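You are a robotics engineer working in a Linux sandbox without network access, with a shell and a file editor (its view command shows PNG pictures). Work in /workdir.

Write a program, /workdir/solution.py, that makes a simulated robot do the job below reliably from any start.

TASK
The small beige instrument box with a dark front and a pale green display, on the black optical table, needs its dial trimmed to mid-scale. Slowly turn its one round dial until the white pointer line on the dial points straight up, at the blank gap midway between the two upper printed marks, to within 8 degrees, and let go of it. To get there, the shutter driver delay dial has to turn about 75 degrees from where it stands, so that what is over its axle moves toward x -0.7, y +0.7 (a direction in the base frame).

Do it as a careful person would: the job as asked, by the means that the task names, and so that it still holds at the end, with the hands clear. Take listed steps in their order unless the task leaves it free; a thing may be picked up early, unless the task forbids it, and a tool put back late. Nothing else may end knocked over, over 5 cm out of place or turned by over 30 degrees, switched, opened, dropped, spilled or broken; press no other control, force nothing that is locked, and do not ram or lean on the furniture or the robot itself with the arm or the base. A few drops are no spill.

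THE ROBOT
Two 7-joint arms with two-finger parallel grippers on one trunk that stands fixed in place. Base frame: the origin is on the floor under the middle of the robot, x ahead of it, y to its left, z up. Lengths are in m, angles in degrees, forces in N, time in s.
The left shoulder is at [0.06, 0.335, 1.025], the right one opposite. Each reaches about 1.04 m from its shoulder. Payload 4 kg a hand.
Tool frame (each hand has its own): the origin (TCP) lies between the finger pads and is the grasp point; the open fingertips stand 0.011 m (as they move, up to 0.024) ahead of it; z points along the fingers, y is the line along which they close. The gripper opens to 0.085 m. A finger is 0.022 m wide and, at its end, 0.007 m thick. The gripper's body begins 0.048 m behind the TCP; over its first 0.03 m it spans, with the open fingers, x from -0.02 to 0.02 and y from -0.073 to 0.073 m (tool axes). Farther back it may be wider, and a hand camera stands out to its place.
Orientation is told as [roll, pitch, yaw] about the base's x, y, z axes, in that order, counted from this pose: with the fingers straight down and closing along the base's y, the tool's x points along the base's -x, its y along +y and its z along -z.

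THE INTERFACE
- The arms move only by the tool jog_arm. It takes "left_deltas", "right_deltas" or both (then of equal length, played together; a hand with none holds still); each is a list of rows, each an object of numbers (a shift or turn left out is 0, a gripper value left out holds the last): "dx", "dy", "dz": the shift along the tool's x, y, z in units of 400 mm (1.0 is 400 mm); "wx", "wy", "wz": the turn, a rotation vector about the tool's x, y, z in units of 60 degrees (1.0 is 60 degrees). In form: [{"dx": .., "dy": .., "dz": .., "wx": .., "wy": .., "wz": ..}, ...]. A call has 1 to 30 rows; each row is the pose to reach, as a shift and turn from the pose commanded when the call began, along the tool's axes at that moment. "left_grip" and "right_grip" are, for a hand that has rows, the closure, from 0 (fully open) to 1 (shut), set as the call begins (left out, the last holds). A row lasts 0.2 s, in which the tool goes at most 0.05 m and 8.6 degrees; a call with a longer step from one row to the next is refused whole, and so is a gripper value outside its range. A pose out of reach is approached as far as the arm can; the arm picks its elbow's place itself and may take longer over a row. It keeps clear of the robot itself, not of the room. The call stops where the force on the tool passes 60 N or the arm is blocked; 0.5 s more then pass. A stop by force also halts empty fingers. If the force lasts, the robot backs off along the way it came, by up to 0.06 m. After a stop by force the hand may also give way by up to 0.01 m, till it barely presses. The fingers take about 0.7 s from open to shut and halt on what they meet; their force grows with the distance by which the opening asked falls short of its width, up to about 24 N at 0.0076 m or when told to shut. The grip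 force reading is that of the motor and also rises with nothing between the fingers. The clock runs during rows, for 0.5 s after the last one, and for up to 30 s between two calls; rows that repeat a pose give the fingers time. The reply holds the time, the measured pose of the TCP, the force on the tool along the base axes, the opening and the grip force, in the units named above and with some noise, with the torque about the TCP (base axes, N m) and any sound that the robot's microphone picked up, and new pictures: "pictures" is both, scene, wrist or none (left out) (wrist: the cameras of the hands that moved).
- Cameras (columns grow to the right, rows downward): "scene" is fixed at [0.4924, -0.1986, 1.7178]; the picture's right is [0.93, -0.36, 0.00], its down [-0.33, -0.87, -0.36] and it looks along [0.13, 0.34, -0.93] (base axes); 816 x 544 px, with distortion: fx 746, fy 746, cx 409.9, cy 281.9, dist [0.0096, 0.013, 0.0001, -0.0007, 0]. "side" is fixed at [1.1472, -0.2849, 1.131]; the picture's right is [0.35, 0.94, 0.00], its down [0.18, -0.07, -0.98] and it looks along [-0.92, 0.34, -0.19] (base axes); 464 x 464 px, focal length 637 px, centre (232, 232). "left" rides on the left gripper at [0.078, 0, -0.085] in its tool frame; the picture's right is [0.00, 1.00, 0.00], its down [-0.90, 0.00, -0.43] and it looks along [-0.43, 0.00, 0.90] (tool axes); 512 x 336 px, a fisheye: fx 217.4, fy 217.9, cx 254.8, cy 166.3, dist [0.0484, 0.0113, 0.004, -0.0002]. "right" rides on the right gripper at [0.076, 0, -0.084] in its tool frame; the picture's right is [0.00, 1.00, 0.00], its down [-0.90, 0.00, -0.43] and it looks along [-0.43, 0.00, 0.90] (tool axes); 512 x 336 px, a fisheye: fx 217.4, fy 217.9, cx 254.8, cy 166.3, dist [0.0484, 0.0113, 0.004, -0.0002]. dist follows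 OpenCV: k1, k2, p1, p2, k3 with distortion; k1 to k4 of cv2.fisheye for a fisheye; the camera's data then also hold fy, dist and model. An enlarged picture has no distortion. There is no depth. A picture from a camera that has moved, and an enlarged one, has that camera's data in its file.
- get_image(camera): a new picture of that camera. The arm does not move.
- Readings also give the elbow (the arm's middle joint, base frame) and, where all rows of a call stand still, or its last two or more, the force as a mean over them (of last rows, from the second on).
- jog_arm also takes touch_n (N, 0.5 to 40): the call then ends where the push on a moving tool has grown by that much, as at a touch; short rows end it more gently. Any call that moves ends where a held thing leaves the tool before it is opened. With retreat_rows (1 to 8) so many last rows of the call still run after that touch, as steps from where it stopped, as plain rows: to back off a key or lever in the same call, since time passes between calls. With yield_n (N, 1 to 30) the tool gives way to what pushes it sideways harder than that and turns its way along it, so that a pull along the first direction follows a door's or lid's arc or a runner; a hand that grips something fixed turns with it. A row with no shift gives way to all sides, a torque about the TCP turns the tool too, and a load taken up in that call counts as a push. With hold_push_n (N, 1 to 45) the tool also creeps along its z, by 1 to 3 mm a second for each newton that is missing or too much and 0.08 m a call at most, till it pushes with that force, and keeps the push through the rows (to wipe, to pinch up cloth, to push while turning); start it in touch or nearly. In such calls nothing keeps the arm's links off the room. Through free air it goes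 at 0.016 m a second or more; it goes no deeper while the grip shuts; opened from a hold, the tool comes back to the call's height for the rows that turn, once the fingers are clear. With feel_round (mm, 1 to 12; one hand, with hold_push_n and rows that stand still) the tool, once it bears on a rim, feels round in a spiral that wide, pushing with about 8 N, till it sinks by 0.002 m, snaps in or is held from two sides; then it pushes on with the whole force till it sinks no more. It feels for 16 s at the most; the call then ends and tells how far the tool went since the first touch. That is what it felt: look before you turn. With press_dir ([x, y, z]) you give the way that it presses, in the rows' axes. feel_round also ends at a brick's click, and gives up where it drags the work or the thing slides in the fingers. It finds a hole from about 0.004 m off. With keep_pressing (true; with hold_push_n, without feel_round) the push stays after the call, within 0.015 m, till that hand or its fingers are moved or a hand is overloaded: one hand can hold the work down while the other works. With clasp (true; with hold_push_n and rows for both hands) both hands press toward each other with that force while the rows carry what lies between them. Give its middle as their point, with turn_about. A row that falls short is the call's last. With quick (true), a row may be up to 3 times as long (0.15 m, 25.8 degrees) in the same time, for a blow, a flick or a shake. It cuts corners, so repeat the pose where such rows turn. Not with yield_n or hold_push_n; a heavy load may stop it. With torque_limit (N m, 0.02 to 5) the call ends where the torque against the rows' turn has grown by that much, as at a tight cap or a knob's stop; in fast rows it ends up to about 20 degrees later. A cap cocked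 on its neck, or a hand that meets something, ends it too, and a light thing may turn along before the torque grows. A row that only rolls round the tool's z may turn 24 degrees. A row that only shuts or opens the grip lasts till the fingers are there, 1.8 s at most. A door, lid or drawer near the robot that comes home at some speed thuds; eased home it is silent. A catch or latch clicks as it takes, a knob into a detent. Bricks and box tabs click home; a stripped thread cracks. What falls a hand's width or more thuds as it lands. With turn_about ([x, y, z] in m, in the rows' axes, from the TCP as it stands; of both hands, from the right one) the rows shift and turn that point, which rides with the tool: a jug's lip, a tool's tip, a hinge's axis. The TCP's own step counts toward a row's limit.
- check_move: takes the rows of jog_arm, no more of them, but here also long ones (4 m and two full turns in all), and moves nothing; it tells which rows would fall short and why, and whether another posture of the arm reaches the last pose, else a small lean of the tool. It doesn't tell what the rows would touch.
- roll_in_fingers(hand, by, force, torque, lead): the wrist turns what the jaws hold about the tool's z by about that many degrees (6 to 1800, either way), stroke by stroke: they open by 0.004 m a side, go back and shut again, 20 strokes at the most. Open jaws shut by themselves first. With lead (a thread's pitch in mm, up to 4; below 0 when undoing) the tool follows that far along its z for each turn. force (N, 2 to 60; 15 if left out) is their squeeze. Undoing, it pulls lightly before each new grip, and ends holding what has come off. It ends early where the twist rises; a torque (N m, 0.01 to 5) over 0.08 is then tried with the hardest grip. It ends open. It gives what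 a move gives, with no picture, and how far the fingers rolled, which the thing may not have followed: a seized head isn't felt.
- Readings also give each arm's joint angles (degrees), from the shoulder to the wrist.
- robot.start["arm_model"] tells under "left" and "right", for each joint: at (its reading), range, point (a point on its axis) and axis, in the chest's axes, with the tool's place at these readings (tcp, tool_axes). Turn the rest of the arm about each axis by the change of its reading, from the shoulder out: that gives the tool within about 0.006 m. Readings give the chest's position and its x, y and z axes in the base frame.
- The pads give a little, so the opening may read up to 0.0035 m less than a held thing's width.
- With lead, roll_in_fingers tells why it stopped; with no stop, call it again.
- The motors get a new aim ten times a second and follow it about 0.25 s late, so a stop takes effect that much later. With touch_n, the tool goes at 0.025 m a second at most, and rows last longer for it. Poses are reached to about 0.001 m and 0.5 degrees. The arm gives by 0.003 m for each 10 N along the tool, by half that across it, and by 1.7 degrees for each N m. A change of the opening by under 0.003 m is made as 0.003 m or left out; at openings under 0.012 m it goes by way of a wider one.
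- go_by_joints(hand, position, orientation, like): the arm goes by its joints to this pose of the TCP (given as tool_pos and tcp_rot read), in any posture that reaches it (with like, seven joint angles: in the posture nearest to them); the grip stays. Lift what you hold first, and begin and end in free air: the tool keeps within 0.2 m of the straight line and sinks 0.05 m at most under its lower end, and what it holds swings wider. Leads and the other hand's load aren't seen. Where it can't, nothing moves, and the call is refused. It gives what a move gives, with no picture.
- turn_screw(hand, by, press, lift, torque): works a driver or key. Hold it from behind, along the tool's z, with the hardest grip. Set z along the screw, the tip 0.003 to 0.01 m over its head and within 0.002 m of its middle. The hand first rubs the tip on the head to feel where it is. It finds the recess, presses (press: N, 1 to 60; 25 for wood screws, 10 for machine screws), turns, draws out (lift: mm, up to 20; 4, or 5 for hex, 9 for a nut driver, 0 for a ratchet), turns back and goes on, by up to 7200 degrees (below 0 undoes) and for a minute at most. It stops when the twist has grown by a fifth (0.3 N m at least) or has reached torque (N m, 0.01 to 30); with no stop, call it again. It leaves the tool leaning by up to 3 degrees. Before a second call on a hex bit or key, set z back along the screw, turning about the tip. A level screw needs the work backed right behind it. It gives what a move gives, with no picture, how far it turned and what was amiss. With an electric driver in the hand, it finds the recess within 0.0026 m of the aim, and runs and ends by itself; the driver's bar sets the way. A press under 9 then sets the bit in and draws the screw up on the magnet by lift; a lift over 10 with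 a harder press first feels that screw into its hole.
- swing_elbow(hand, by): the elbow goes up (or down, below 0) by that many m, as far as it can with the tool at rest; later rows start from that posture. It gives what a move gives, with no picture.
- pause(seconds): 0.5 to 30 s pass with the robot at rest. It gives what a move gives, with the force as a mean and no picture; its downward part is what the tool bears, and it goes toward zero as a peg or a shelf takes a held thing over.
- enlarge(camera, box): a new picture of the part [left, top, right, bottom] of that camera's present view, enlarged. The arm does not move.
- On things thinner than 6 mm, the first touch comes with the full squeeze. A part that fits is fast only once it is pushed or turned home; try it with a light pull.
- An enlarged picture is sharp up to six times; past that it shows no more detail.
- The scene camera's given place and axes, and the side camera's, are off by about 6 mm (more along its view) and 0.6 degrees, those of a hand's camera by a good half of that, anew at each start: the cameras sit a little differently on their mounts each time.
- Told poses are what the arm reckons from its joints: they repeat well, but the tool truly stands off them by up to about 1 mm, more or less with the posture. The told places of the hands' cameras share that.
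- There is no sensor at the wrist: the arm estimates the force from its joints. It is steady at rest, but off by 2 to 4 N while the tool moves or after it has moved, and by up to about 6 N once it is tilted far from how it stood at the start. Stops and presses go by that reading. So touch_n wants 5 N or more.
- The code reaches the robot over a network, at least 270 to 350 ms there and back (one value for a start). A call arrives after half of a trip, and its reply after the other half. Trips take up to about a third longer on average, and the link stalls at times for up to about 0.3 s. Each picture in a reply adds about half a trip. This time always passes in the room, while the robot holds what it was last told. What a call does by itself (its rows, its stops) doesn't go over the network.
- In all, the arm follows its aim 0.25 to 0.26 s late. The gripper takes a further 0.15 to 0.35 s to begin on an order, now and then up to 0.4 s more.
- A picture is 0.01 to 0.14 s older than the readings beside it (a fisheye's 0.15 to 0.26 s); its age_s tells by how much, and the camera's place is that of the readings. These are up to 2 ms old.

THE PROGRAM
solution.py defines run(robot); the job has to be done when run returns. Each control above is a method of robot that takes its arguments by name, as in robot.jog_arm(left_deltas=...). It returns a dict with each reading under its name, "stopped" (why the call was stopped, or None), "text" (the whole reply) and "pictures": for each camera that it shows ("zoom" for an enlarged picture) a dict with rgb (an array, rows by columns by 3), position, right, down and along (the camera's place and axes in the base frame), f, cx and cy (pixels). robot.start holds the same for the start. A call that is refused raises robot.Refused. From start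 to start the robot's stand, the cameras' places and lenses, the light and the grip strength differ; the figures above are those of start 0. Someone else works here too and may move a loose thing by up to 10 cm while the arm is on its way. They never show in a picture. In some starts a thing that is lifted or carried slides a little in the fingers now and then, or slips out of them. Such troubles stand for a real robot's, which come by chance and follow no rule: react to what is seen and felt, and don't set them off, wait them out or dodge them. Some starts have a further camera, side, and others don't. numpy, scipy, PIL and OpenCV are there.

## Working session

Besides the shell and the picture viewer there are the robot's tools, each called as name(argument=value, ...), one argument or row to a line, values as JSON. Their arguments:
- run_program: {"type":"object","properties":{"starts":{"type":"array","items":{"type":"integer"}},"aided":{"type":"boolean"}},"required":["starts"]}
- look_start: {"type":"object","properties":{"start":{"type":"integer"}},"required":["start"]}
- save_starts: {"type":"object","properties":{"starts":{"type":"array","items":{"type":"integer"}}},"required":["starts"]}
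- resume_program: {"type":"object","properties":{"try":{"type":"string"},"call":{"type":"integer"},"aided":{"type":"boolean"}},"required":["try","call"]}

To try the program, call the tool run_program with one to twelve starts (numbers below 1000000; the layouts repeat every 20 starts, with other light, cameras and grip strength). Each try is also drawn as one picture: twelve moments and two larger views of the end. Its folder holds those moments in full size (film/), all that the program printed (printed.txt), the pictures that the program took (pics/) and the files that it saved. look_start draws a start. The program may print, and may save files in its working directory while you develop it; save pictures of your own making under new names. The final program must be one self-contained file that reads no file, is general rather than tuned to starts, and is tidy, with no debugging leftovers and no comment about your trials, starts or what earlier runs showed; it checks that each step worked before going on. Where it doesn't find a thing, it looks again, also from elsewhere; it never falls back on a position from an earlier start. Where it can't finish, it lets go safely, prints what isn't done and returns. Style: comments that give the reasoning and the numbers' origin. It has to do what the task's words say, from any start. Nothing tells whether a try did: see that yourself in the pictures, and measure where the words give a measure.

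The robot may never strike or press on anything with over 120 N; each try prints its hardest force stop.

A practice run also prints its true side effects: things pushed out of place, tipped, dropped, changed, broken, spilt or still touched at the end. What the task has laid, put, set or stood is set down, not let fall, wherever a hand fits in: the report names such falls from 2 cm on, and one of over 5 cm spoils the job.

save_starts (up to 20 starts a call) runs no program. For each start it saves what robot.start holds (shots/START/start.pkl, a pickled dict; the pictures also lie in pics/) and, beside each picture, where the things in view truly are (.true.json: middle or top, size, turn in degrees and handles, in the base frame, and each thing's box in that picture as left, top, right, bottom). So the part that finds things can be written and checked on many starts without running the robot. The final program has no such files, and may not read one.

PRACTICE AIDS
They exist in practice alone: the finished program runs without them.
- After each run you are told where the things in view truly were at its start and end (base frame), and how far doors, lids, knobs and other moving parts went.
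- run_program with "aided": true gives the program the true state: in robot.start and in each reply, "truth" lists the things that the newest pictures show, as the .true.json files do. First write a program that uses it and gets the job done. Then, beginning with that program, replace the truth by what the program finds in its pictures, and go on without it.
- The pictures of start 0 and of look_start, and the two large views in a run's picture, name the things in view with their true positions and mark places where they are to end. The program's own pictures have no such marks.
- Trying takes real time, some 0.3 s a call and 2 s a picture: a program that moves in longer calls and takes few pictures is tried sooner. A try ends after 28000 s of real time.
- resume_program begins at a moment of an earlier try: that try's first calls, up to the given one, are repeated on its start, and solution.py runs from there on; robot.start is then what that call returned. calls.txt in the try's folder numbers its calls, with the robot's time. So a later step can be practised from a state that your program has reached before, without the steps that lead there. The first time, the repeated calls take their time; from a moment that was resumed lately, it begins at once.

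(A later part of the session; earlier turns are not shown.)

View /workdir/v.png

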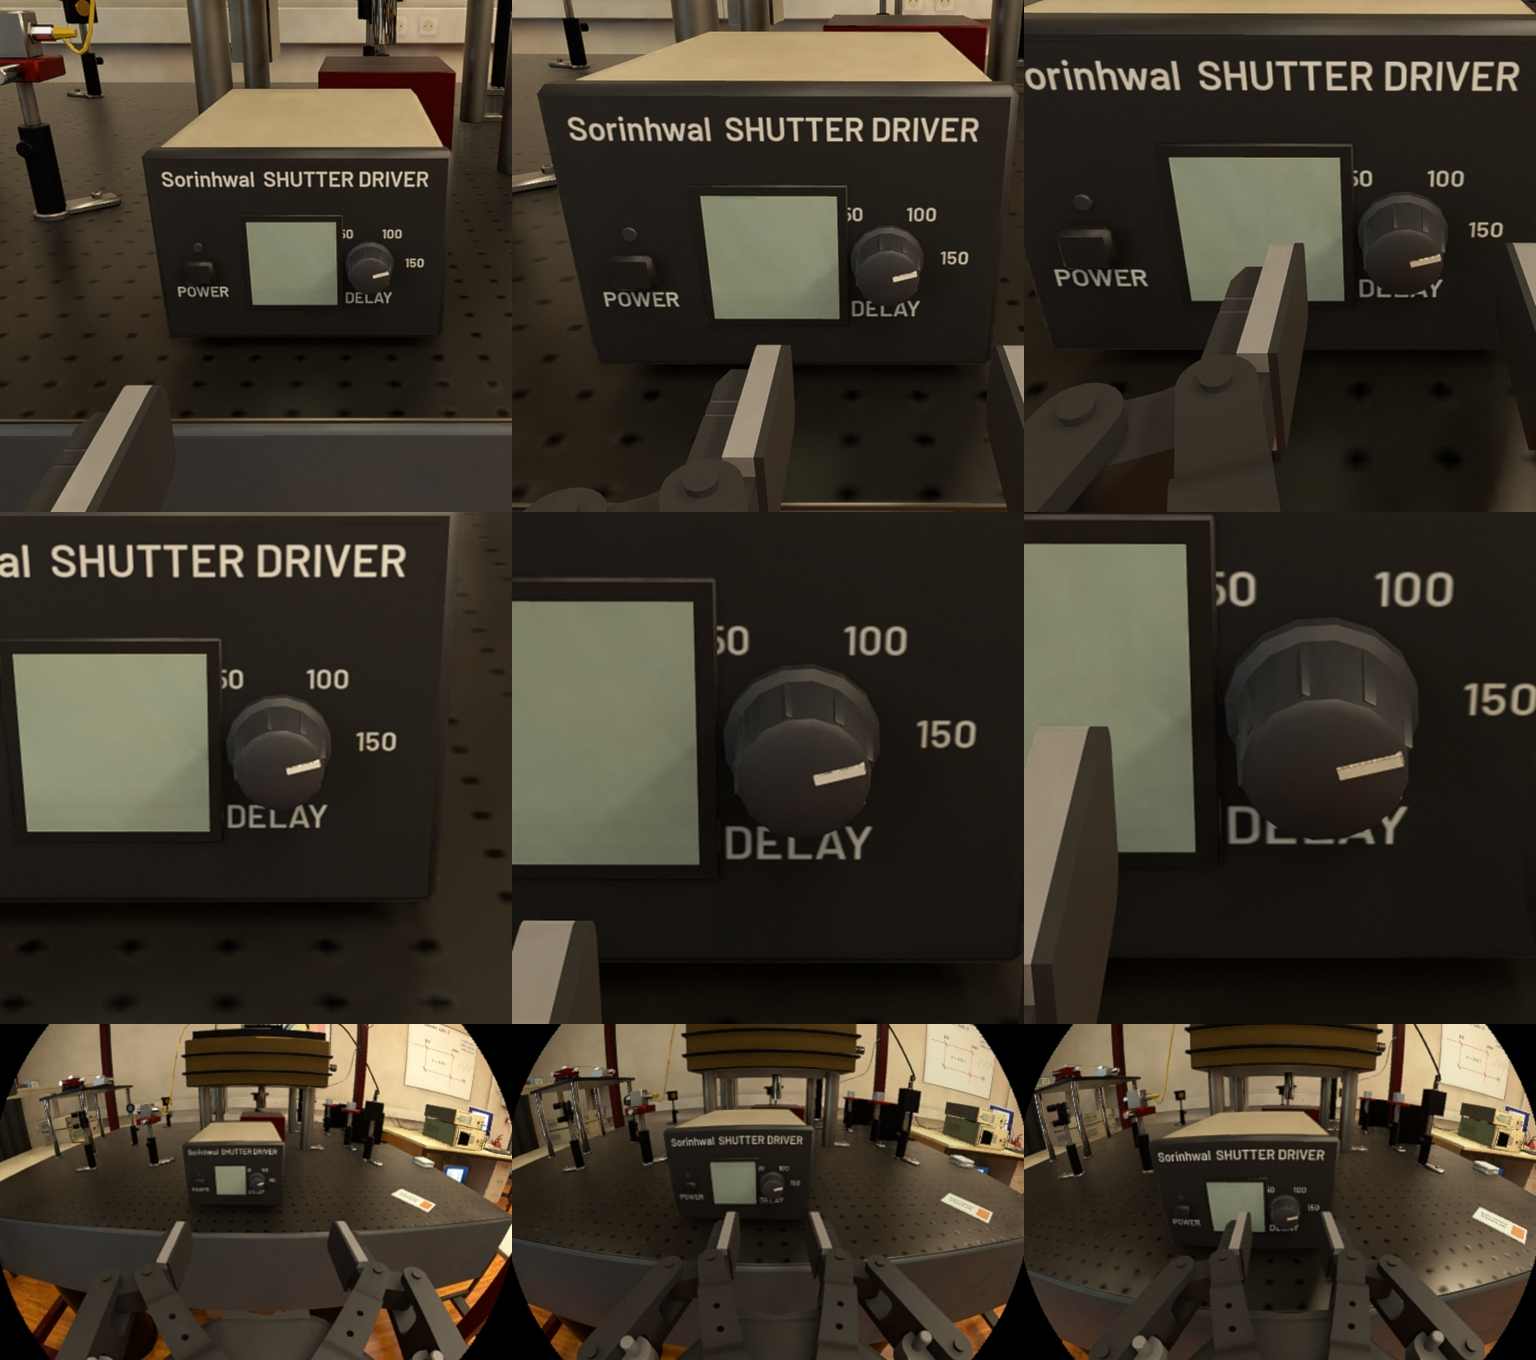

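View /workdir/v2.png

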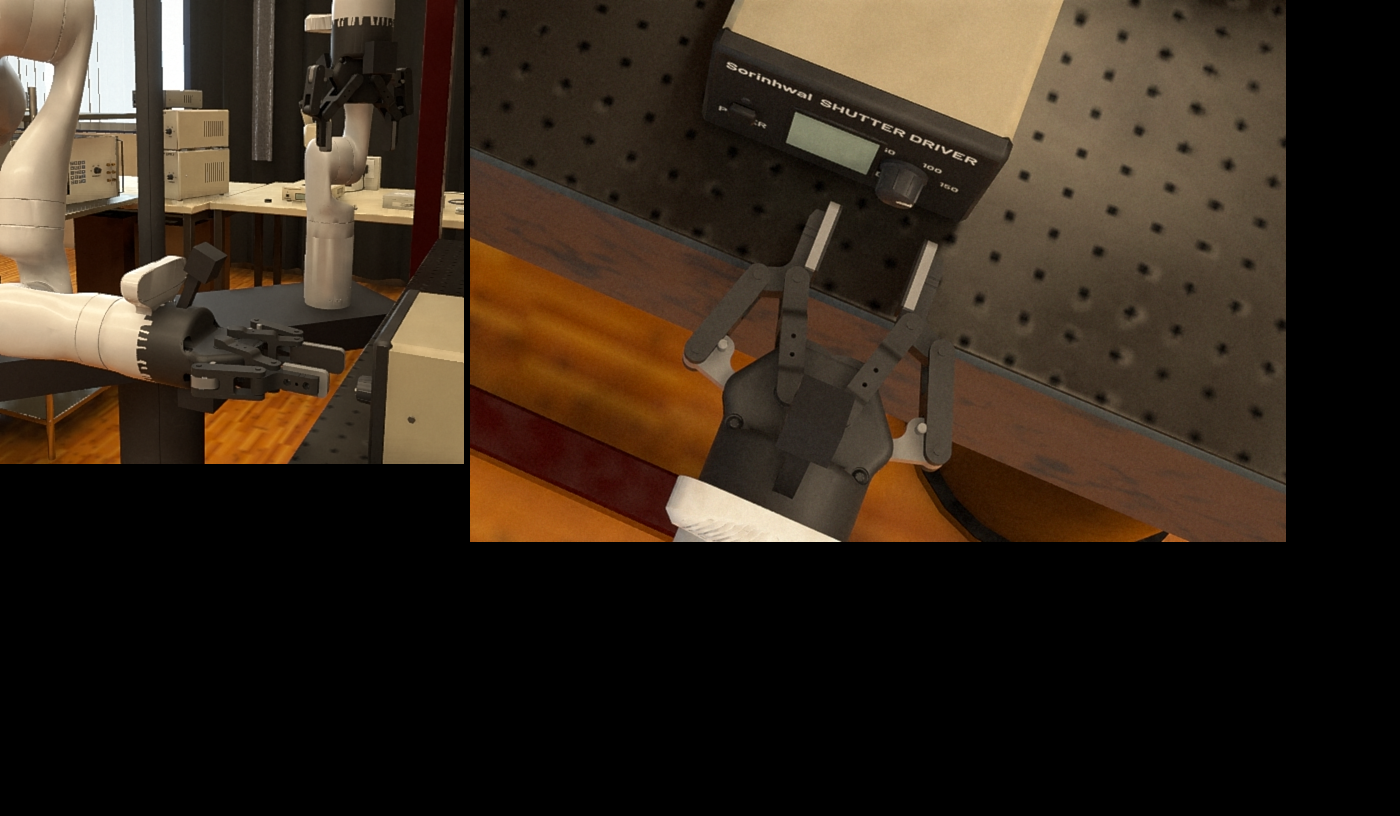

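```bash
cd /workdir; cat > solution.py <<'E'
import numpy as np, pickle
from scipy.spatial.transform import Rotation as Rot
DOWN=np.diag([-1.,1,-1])
def pose(r): return np.array(r['right_tool_pos']),Rot.from_euler('xyz',r['right_tcp_rot'],degrees=True).as_matrix()@DOWN
def run(robot):
    S={'r':robot.start}
    def show(r): print(r['clock'],r['stopped'],r['right_tool_pos'],r['right_joint angles'],r['right_elbow'],r['right_contact_force'])
    def move(p,R,**k):
        p0,R0=S['p'],S['R']
        d=R0.T@(p-p0);w=np.degrees(Rot.from_matrix(R0.T@R).as_rotvec())
        n=int(max(np.linalg.norm(d)/.03,np.linalg.norm(w)/6))+1
        rows=[dict(zip(('dx','dy','dz','wx','wy','wz'),map(float,np.r_[d/.4,w/60]*i/n))) for i in range(1,n+1)]
        r=robot.jog_arm(right_deltas=rows+rows[-1:],**k);S['r']=r;S['p'],S['R']=p,R
        show(r);a,b=pose(r);print('   off',((a-p)*1000).round(1),np.degrees(Rot.from_matrix(R.T@b).as_rotvec()).round(2));return r
    t={x['name']:x for x in robot.start['truth']}
    D=np.array(t['shutter driver delay dial']['centre'])
    n=np.array([.70711,.70711,0]);up=np.array([0,0,1.]);R=np.c_[up,np.cross(n,up),n]
    log=[]
    def shot(r,T,half):
        pic=r['pictures']['right']
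        v=T-pic['position'];v=np.array([v@pic['right'],v@pic['down'],v@pic['along']])
        th=np.arctan2(np.hypot(*v[:2]),v[2]);u=v[:2]/np.hypot(*v[:2])*th*pic['f']+[pic['cx'],pic['cy']]
        h=half/np.linalg.norm(v)*pic['f']
        z=robot.enlarge(camera='right',box=[int(b) for b in [u[0]-h,u[1]-h,u[0]+h,u[1]+h]])
        log.append((r,z))
    P=np.array([.56,-.19,1.06])
    R1=R@Rot.from_euler('y',-8,degrees=True).as_matrix()
    e=Rot.from_matrix(R1@DOWN).as_euler('xyz',degrees=True)
    r=robot.go_by_joints(hand='right',position=P.tolist(),orientation=e.tolist(),like=[-10,45,-15,130,40,-80,0])
    print(r['text']);S['p'],S['R']=P,R1
    T=D+.009*n-.02*R[:,1]
    shot(move(P,R1,pictures='wrist'),T,.09)
    for yaw,pitch,roll,d in [(0,12,0,.13),(-20,12,-30,.13),(-20,12,30,.13),(20,12,30,.13),(20,12,-30,.13),(0,25,0,.13),(0,0,20,.09),(0,0,-20,.09)]:
        Rv=R@Rot.from_euler('XYZ',[yaw,-pitch,roll],degrees=True).as_matrix()
        shot(move(T-d*Rv[:,2],Rv,pictures='wrist'),T,.05)
    pickle.dump(log,open('log.pkl','wb'))
E
```

```text
(no output)
```

run_program(
  starts=[0,2],
  aided=true,
)

```text
start 0: the program ran to its end; ended at 38 s after 19 calls; force stops 0; side effects: none; picture: runs/003_start0/film.png
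truly, at the start (base frame, m): shutter driver delay dial middle [0.732, -0.01, 0.903], turned to 165.0 degrees (shut 0.0, open 180.0); shutter driver power button middle [0.674, 0.056, 0.899], slid to -0.0 (shut 0.0, open 0.002); first gantry mirror tilt knob middle [0.529, 0.478, 1.017], turned to 0.0 degrees (shut -180.0, open 180.0); first gantry mirror pan knob middle [0.529, 0.512, 0.983], turned to -0.0 degrees (shut -180.0, open 180.0); shutter driver middle [0.792, 0.099, 0.905], turned -45.0 degrees
truly, at the end (base frame, m): shutter driver delay dial middle [0.732, -0.01, 0.903], turned to 165.0 degrees (shut 0.0, open 180.0); shutter driver power button middle [0.674, 0.056, 0.899], slid to -0.0 (shut 0.0, open 0.002); shutter driver middle [0.792, 0.099, 0.905], turned -45.0 degrees; first gantry mirror tilt knob middle [0.529, 0.478, 1.017], turned to 0.0 degrees (shut -180.0, open 180.0); infrared viewer card middle [0.99, -0.212, 0.85], turned 75.0 degrees; first gantry mirror pan knob middle [0.529, 0.512, 0.983], turned to -0.0 degrees (shut -180.0, open 180.0)
truly, parts that move: shutter driver delay dial turns from 0 (shut) to 180 (open) degrees: 165 at the start, 165 to 165 on the way, 165 at the end; shutter driver power button slides from 0 (shut) to 2 (open) mm: -0 at the start, -0 to -0 on the way, -0 at the end; first gantry mirror tilt knob turns from -180 (shut) to 180 (open) degrees: 0 at the start, 0 to 0 on the way, 0 at the end; first gantry mirror pan knob turns from -180 (shut) to 180 (open) degrees: -0 at the start, -0 to -0 on the way, -0 at the end
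clock: 9.7
left_tool_pos: [0.4339, 0.1531, 1.0841]
left_tcp_rot: [-0.1, -0.1, 0.1]
left_contact_force: [0.2, 0.3, 0.1]
left_torque: [-0.1, 0.03, -0.03]
left_opening: 0.0851
left_finger_force: 0.0
left_joint angles: [1.2, 16.8, -32.9, 82.4, 9.1, 83.3, 145.9]
left_elbow: [0.178, 0.3341, 1.429]
right_tool_pos: [0.56, -0.1899, 1.0601]
right_tcp_rot: [0.3, 82.1, -134.4]
right_contact_force: [1.0, -0.6, 2.1]
right_torque: [-0.72, -0.07, 0.1]
right_opening: 0.0851
right_finger_force: 0.0
right_joint angles: [-32.0, 29.2, -21.6, 133.1, 63.7, -63.7, -12.4]
right_elbow: [0.2289, -0.4429, 1.3929]
chest position: [-0.0001, 0.0001, 1.0248]
chest axes: [[1.0, 0.0, 0.0], [0.0, 1.0, 0.0], [0.0, 0.0, 1.0]]
10.9 None [0.56, -0.1897, 1.0603] [-32.0, 29.2, -21.7, 133.1, 63.7, -63.6, -12.4] [0.2292, -0.4421, 1.3932] [1.0, -0.5, 2.1]
   off [0.  0.3 0.3] [ 0.19  0.1  -0.08]
13.9 None [0.6342, -0.0792, 0.9301] [-9.6, 51.0, -21.1, 122.3, 39.5, -60.8, 7.3] [0.3801, -0.3899, 1.2909] [0.4, -1.3, 2.0]
   off [-0.1  0.2  0.1] [ 0.   -0.1   0.02]
16.8 None [0.6081, -0.0436, 0.9298] [19.5, 49.1, -14.1, 131.0, -6.0, -78.3, 40.8] [0.3611, -0.2289, 1.3008] [0.7, -2.9, 2.0]
   off [-0.9 -0.4 -0.2] [-0.14  0.05 -0.02]
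20.6 None [0.6094, -0.0435, 0.9298] [4.7, 55.2, -34.9, 130.2, -7.0, -80.2, -1.6] [0.403, -0.309, 1.2679] [0.0, -1.2, 1.2]
   off [ 0.4 -0.3 -0.2] [-0.01  0.16  0.17]
24.1 None [0.6705, -0.1048, 0.9303] [-28.8, 61.8, -37.8, 97.7, 94.6, -43.0, -55.2] [0.3798, -0.5139, 1.227] [-0.3, -0.2, 2.6]
   off [ 0.  -0.1  0.3] [ 0.07  0.19 -0.03]
28.0 None [0.6707, -0.1048, 0.9305] [-30.2, 62.9, -40.5, 97.5, 96.5, -40.8, 4.2] [0.3789, -0.523, 1.2198] [1.2, -1.2, 1.7]
   off [ 0.2 -0.1  0.5] [-0.06  0.1  -0.04]
31.2 None [0.6405, -0.073, 0.9577] [-18.9, 43.1, -39.9, 116.5, 32.5, -28.4, 8.9] [0.3269, -0.4281, 1.335] [-0.2, 0.2, 1.3]
   off [-0.4 -0.2 -0.2] [0.15 0.2  0.21]
34.0 None [0.6606, -0.0539, 0.9031] [-21.0, 75.1, -42.0, 113.9, 43.7, -62.0, 10.2] [0.4361, -0.482, 1.1371] [1.3, -0.8, 1.7]
   off [ 0.  -0.8  0.1] [0.11 0.07 0.2 ]
37.0 None [0.6605, -0.0528, 0.9038] [-13.2, 68.9, -30.2, 114.4, 42.5, -70.1, 40.5] [0.44, -0.4249, 1.179] [1.2, -1.1, 2.4]
   off [-0.1  0.3  0.8] [-0.05 -0.27 -0.1 ]

start 2: the program ran to its end; ended at 39 s after 19 calls; force stops 0; side effects: none; picture: runs/003_start2/film.png
truly, at the start (base frame, m): shutter driver delay dial middle [0.803, 0.06, 0.903], turned to 165.0 degrees (shut 0.0, open 180.0); shutter driver power button middle [0.745, 0.127, 0.899], slid to -0.0 (shut 0.0, open 0.002); first gantry mirror tilt knob middle [0.6, 0.549, 1.017], turned to 0.0 degrees (shut -180.0, open 180.0)
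truly, at the end (base frame, m): shutter driver delay dial middle [0.803, 0.06, 0.903], turned to 165.0 degrees (shut 0.0, open 180.0); shutter driver power button middle [0.745, 0.127, 0.899], slid to -0.0 (shut 0.0, open 0.002); shutter driver middle [0.863, 0.17, 0.905], turned -45.0 degrees; infrared viewer card middle [1.061, -0.142, 0.85], turned 75.0 degrees; first gantry mirror tilt knob middle [0.6, 0.549, 1.017], turned to 0.0 degrees (shut -180.0, open 180.0)
truly, parts that move: shutter driver delay dial turns from 0 (shut) to 180 (open) degrees: 165 at the start, 165 to 165 on the way, 165 at the end; shutter driver power button slides from 0 (shut) to 2 (open) mm: -0 at the start, -0 to -0 on the way, -0 at the end; first gantry mirror tilt knob turns from -180 (shut) to 180 (open) degrees: 0 at the start, 0 to 0 on the way, 0 at the end
clock: 9.6
left_tool_pos: [0.4245, 0.1776, 1.1007]
left_tcp_rot: [0.1, 0.0, 0.0]
left_contact_force: [-1.0, 0.3, -0.2]
left_torque: [-0.04, -0.15, -0.02]
left_opening: 0.0853
left_finger_force: 0.0
left_joint angles: [-11.1, 16.0, -45.6, 82.6, 11.5, 86.1, 145.9]
left_elbow: [0.1681, 0.359, 1.43]
right_tool_pos: [0.5606, -0.1902, 1.0602]
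right_tcp_rot: [-0.6, 82.1, -135.6]
right_contact_force: [2.5, 5.5, -0.1]
right_torque: [-0.49, 0.01, -0.8]
right_opening: 0.0853
right_finger_force: 0.2
right_joint angles: [-32.0, 29.2, -21.8, 133.2, 63.3, -63.5, -12.4]
right_elbow: [0.229, -0.443, 1.3928]
chest position: [0.0001, -0.0001, 1.0248]
chest axes: [[1.0, 0.0, 0.0], [0.0, 1.0, 0.0], [0.0, 0.0, 1.0]]
10.8 None [0.5606, -0.1899, 1.0605] [-32.0, 29.1, -21.8, 133.2, 63.3, -63.5, -12.4] [0.229, -0.442, 1.394] [2.6, 5.6, -0.1]
   off [0.6 0.1 0.5] [0.   0.1  0.05]
14.2 None [0.7053, -0.0093, 0.9295] [-0.9, 54.5, -22.1, 106.5, 34.4, -50.9, 3.5] [0.401, -0.341, 1.2711] [0.2, 6.4, -0.6]
   off [-0.   0.1 -0.5] [-0.11  0.   -0.08]
17.2 None [0.6803, 0.0263, 0.9299] [28.1, 50.6, -7.3, 112.8, -9.7, -62.2, 38.6] [0.3491, -0.1818, 1.2932] [1.3, 4.9, 0.2]
   off [ 0.3 -0.5 -0.1] [ 0.06  0.05 -0.02]
21.0 None [0.6806, 0.0264, 0.9302] [13.9, 55.1, -28.9, 112.1, -11.8, -65.5, -2.9] [0.3949, -0.2539, 1.2681] [1.3, 4.7, -0.1]
   off [ 0.6 -0.4  0.2] [-0.24  0.22 -0.24]
24.7 None [0.7417, -0.0349, 0.9302] [-30.0, 100.1, -97.6, 81.5, 62.2, 23.3, 9.8] [0.414, -0.5479, 0.957] [0.7, 5.2, 0.1]
   off [ 0.2 -0.2  0.2] [-0.12 -0.18  0.03]
28.6 None [0.7416, -0.0352, 0.9302] [-28.6, 105.8, -106.4, 81.8, 75.5, 29.9, 62.8] [0.4099, -0.5369, 0.9159] [2.1, 5.7, -0.8]
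   off [ 0.1 -0.5  0.2] [-0.2  -0.09  0.04]
32.2 None [0.7113, -0.0029, 0.9587] [-8.6, 49.3, -39.6, 100.1, 23.4, -19.5, 14.8] [0.372, -0.3841, 1.3019] [1.8, 4.4, 0.0]
   off [-0.6 -0.1  0.8] [-0.21  0.1  -0.04]
35.0 None [0.7313, 0.0159, 0.9028] [-13.9, 79.5, -48.9, 97.4, 39.9, -50.6, 10.2] [0.4591, -0.4368, 1.106] [2.0, 5.8, 0.0]
   off [-0.3 -1.  -0.2] [0.22 0.1  0.3 ]
38.1 None [0.7325, 0.0165, 0.9038] [-6.5, 72.5, -35.1, 97.5, 38.7, -58.7, 37.8] [0.4571, -0.382, 1.1549] [1.2, 6.3, -0.1]
   off [ 0.9 -0.4  0.8] [-0.02  0.14 -0.1 ]
```

```bash
cd /workdir; python3 -c "
import pickle
from PIL import Image
log=pickle.load(open('runs/003_start2/log.pkl','rb'))
W=Image.new('RGB',(400*5,800))
for j,(r,z) in enumerate(log):
    W.paste(Image.fromarray(z['pictures']['zoom']['rgb']).resize((400,400)),(400*(j%5),400*(j//5)))
W.paste(Image.fromarray(log[0][0]['pictures']['right']['rgb']).crop((56,0,456,336)),(1600,400))
W.save('v.png')
"
```

```text
(no output)
```

View /workdir/v.png

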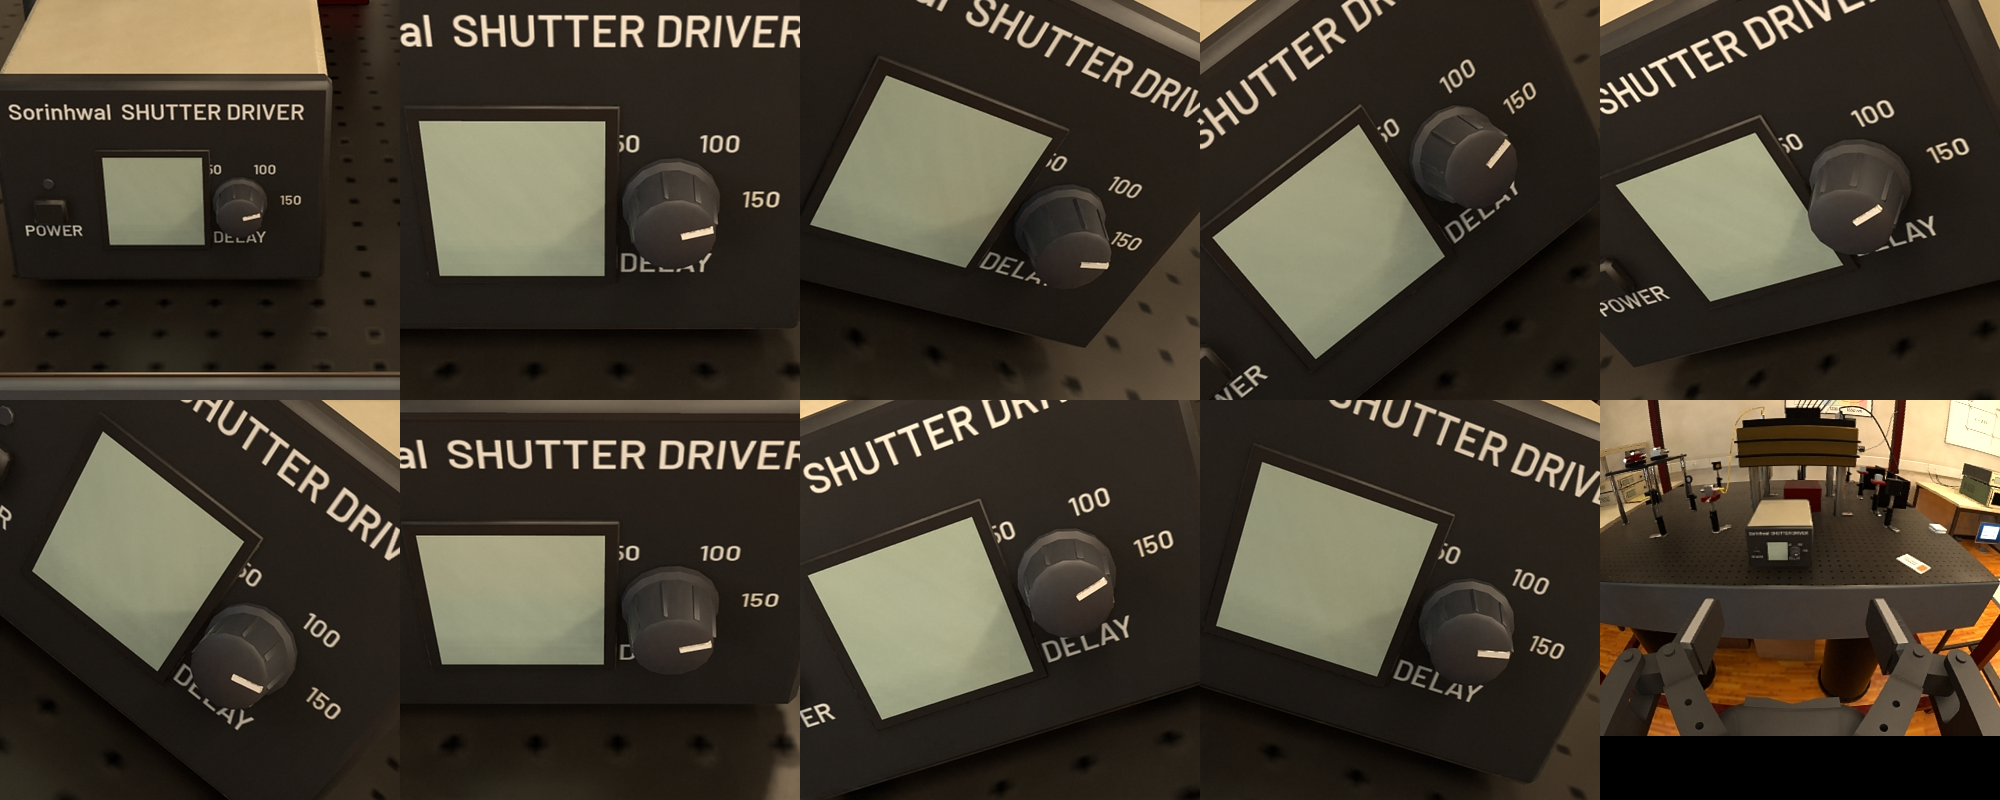

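```bash
cd /workdir; cat > dev1.py <<'E'
import numpy as np, cv2, pickle, sys
from scipy.spatial.transform import Rotation as Rot
from scipy.optimize import least_squares
from scipy.ndimage import map_coordinates
UP=np.array([0,0,1.])
def camera(pic,m):
    A=np.c_[pic['right'],pic['down'],pic['along']];A=Rot.from_matrix(A).as_matrix()
    return pic['position']+A@m[:3],A@Rot.from_rotvec(m[3:]).as_matrix()
def project(pic,m,P):
    o,A=camera(pic,m);v=(P-o)@A
    return v[...,:2]/v[...,2:]*pic['f']+[pic['cx'],pic['cy']]
def quad(rgb):
    g=cv2.GaussianBlur(rgb[...,1].astype(np.float32),(0,0),1)
    m=cv2.morphologyEx((g>100).astype(np.uint8),cv2.MORPH_OPEN,np.ones((9,9)))
    best=None
    for c in cv2.findContours(m,cv2.RETR_LIST,cv2.CHAIN_APPROX_NONE)[0]:
        if cv2.contourArea(c)<3000: continue
        mm=np.zeros_like(m);cv2.drawContours(mm,[c],0,1,-1);col=rgb[mm>0].mean(0)
        if best is None or col[1]/col[0]>best[0]: best=(col[1]/col[0],c)
    h=cv2.convexHull(best[1]);q=cv2.approxPolyN(h,4).reshape(4,2).astype(float)
    for it in range(2):
        L=[]
        for a,b in zip(q,np.roll(q,-1,0)):
            d=(b-a)/np.linalg.norm(b-a);n=np.array([d[1],-d[0]])
            if n@(a-q.mean(0))<0:n=-n
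            s=np.arange(-6,6.01,.25);p=a+np.linspace(.08,.92,40)[:,None]*(b-a)
            X=p[:,None]+s[:,None]*n;v=map_coordinates(g,[X[...,1],X[...,0]],order=1)
            v=(v-v[:,-4:].mean(1,keepdims=True))/(v[:,:4].mean(1,keepdims=True)-v[:,-4:].mean(1,keepdims=True)+1e-6)
            e=p+(s[0]+(np.clip(v,0,1).sum(1)-.5)*.25)[:,None]*n
            vx,vy,x,y=cv2.fitLine(e.astype(np.float32),cv2.DIST_L1,0,.01,.01).ravel();L.append(np.cross([x,y,1],[x+vx*100,y+vy*100,1]))
        q=np.array([np.cross(L[i-1],L[i]) for i in range(4)]);q=q[:,:2]/q[:,2:]
    return q
def frame(x):
    n=np.array([np.cos(x[3]),np.sin(x[3]),0]);return x[:3],np.cross(n,UP),n
def corners(x):
    c,u,n=frame(x);return c+np.array([[-1,1],[1,1],[1,-1],[-1,-1]])@np.array([u*x[4]/2,UP*x[5]/2])
def fit(pics,D):
    x=np.r_[D+np.array([.707,.707,0])*.007+np.array([-.707,.707,0])*.037,np.pi/4,.042,.042,np.zeros(6)]
    Q=[]
    for p in pics:
        q=quad(p['rgb']);pr=project(p,x[6:],corners(x));pr+=q.mean(0)-pr.mean(0)
        Q.append(q[[np.argmin(np.linalg.norm(q-a,axis=1)) for a in pr]])
    def f(x): return np.r_[np.concatenate([(project(p,x[6:],corners(x))-q).ravel() for p,q in zip(pics,Q)]),x[6:9]/.004,x[9:]/.007]
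    r=least_squares(f,x,x_scale=.001)
    return r,Q
if __name__=='__main__':
  out=[]
  for name,D in (('003_start0',[.732,-.01,.903]),('003_start2',[.803,.06,.903])):
    log=pickle.load(open(f'runs/{name}/log.pkl','rb'));pics=[z['pictures']['zoom'] for r,z in log]
    for sel in ([0,1,2,3,4,5,6,7,8],[0,1,2,3,7,8],[1,2,3,7,8],[1,4,5,7,8]):
        r,Q=fit([pics[i] for i in sel],np.array(D));x=r.x
        sd=np.sqrt(np.diag(np.linalg.inv(r.jac.T@r.jac)))
        c,u,n=frame(x)
        print(sel,(x[:3]*1000).round(1),np.degrees(x[3]).round(2),(x[4:9]*1000).round(2),np.degrees(x[9:]).round(2),'rel',(np.array([u,UP,n])@(D-c)*1000).round(1),'sd',(sd[:3]*1000).round(2))
        print('    ',np.sqrt((r.fun[:-6].reshape(-1,8)**2).mean(1)).round(2))
    r,Q=fit(pics,np.array(D));x=r.x;c,u,n=frame(x)
    # pointer centroid/ends by triangulation
    pickle.dump(x,open(f'x_{name}.pkl','wb'))
    row=[]
    for i in (1,3,4,7):
        a,b=np.meshgrid(np.arange(-200,200)*1e-4+.037,-np.arange(-200,200)*1e-4)
        uv=project(pics[i],x[6:],c+a[...,None]*u+b[...,None]*UP-.015*n).astype(np.float32)
        row.append(cv2.remap(pics[i]['rgb'],uv[...,0],uv[...,1],cv2.INTER_LINEAR))
    out.append(np.hstack(row))
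  cv2.imwrite('v.png',(255*(np.vstack(out)[...,::-1]/255)**.6).astype(np.uint8))
E
python3 dev1.py
```

```text
[0, 1, 2, 3, 4, 5, 6, 7, 8] [711.1  22.1 904. ] 44.95 [44.51 45.7  -4.03 -0.09 -7.38] [-0.25  0.22 -0.11] rel [37.5 -1.  -7.8] sd [0.12 0.14 0.1 ]
     [0.55 0.58 2.07 0.94 1.95 1.57 1.67 0.3  0.43]
[0, 1, 2, 3, 7, 8] [711.2  22.3 904.3] 44.94 [44.07 45.24 -4.19 -0.76 -4.95] [-0.34  0.22 -0.09] rel [37.5 -1.3 -8.1] sd [0.21 0.19 0.13]
     [0.67 0.71 0.99 0.32 0.45 0.71]
[1, 2, 3, 7, 8] [711.3  22.2 904.3] 44.87 [43.65 44.77 -3.93 -0.38 -3.06] [-0.2   0.16 -0.06] rel [37.4 -1.3 -8.1] sd [0.26 0.23 0.13]
     [0.8  0.91 0.35 0.54 0.64]
[1, 4, 5, 7, 8] [711.   21.8 903.8] 44.76 [44.09 45.09 -4.04  1.81 -5.31] [ 0.24  0.24 -0.03] rel [37.4 -0.8 -7.5] sd [0.24 0.32 0.13]
     [1.21 0.98 0.55 0.27 0.34]
[0, 1, 2, 3, 4, 5, 6, 7, 8] [780.8  92.7 903. ] 44.87 [44.51 45.72  1.99  0.42  1.7 ] [-0.25  0.21 -0.04] rel [38.9  0.  -7.3] sd [0.12 0.14 0.1 ]
     [0.51 0.56 0.96 0.68 1.47 1.35 1.11 0.22 1.11]
[0, 1, 2, 3, 7, 8] [781.2  93.  903.2] 44.91 [ 4.447e+01  4.567e+01  1.990e+00 -4.000e-02  2.300e+00] [-0.25  0.21 -0.05] rel [38.8 -0.2 -7.9] sd [0.2  0.18 0.13]
     [0.47 0.72 0.51 0.28 0.25 0.59]
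[1, 2, 3, 7, 8] [781.   92.9 903.3] 44.79 [44.36 45.6   1.4  -0.51  2.47] [-0.39  0.35 -0.01] rel [38.8 -0.3 -7.6] sd [0.25 0.22 0.13]
     [0.54 0.45 0.24 0.25 0.49]
[1, 4, 5, 7, 8] [780.3  92.2 902.9] 44.97 [44.51 45.75  1.52  0.57  0.95] [-0.3   0.33 -0.06] rel [38.8  0.1 -6.7] sd [0.24 0.32 0.13]
     [1.09 0.94 0.36 0.53 0.74]
```

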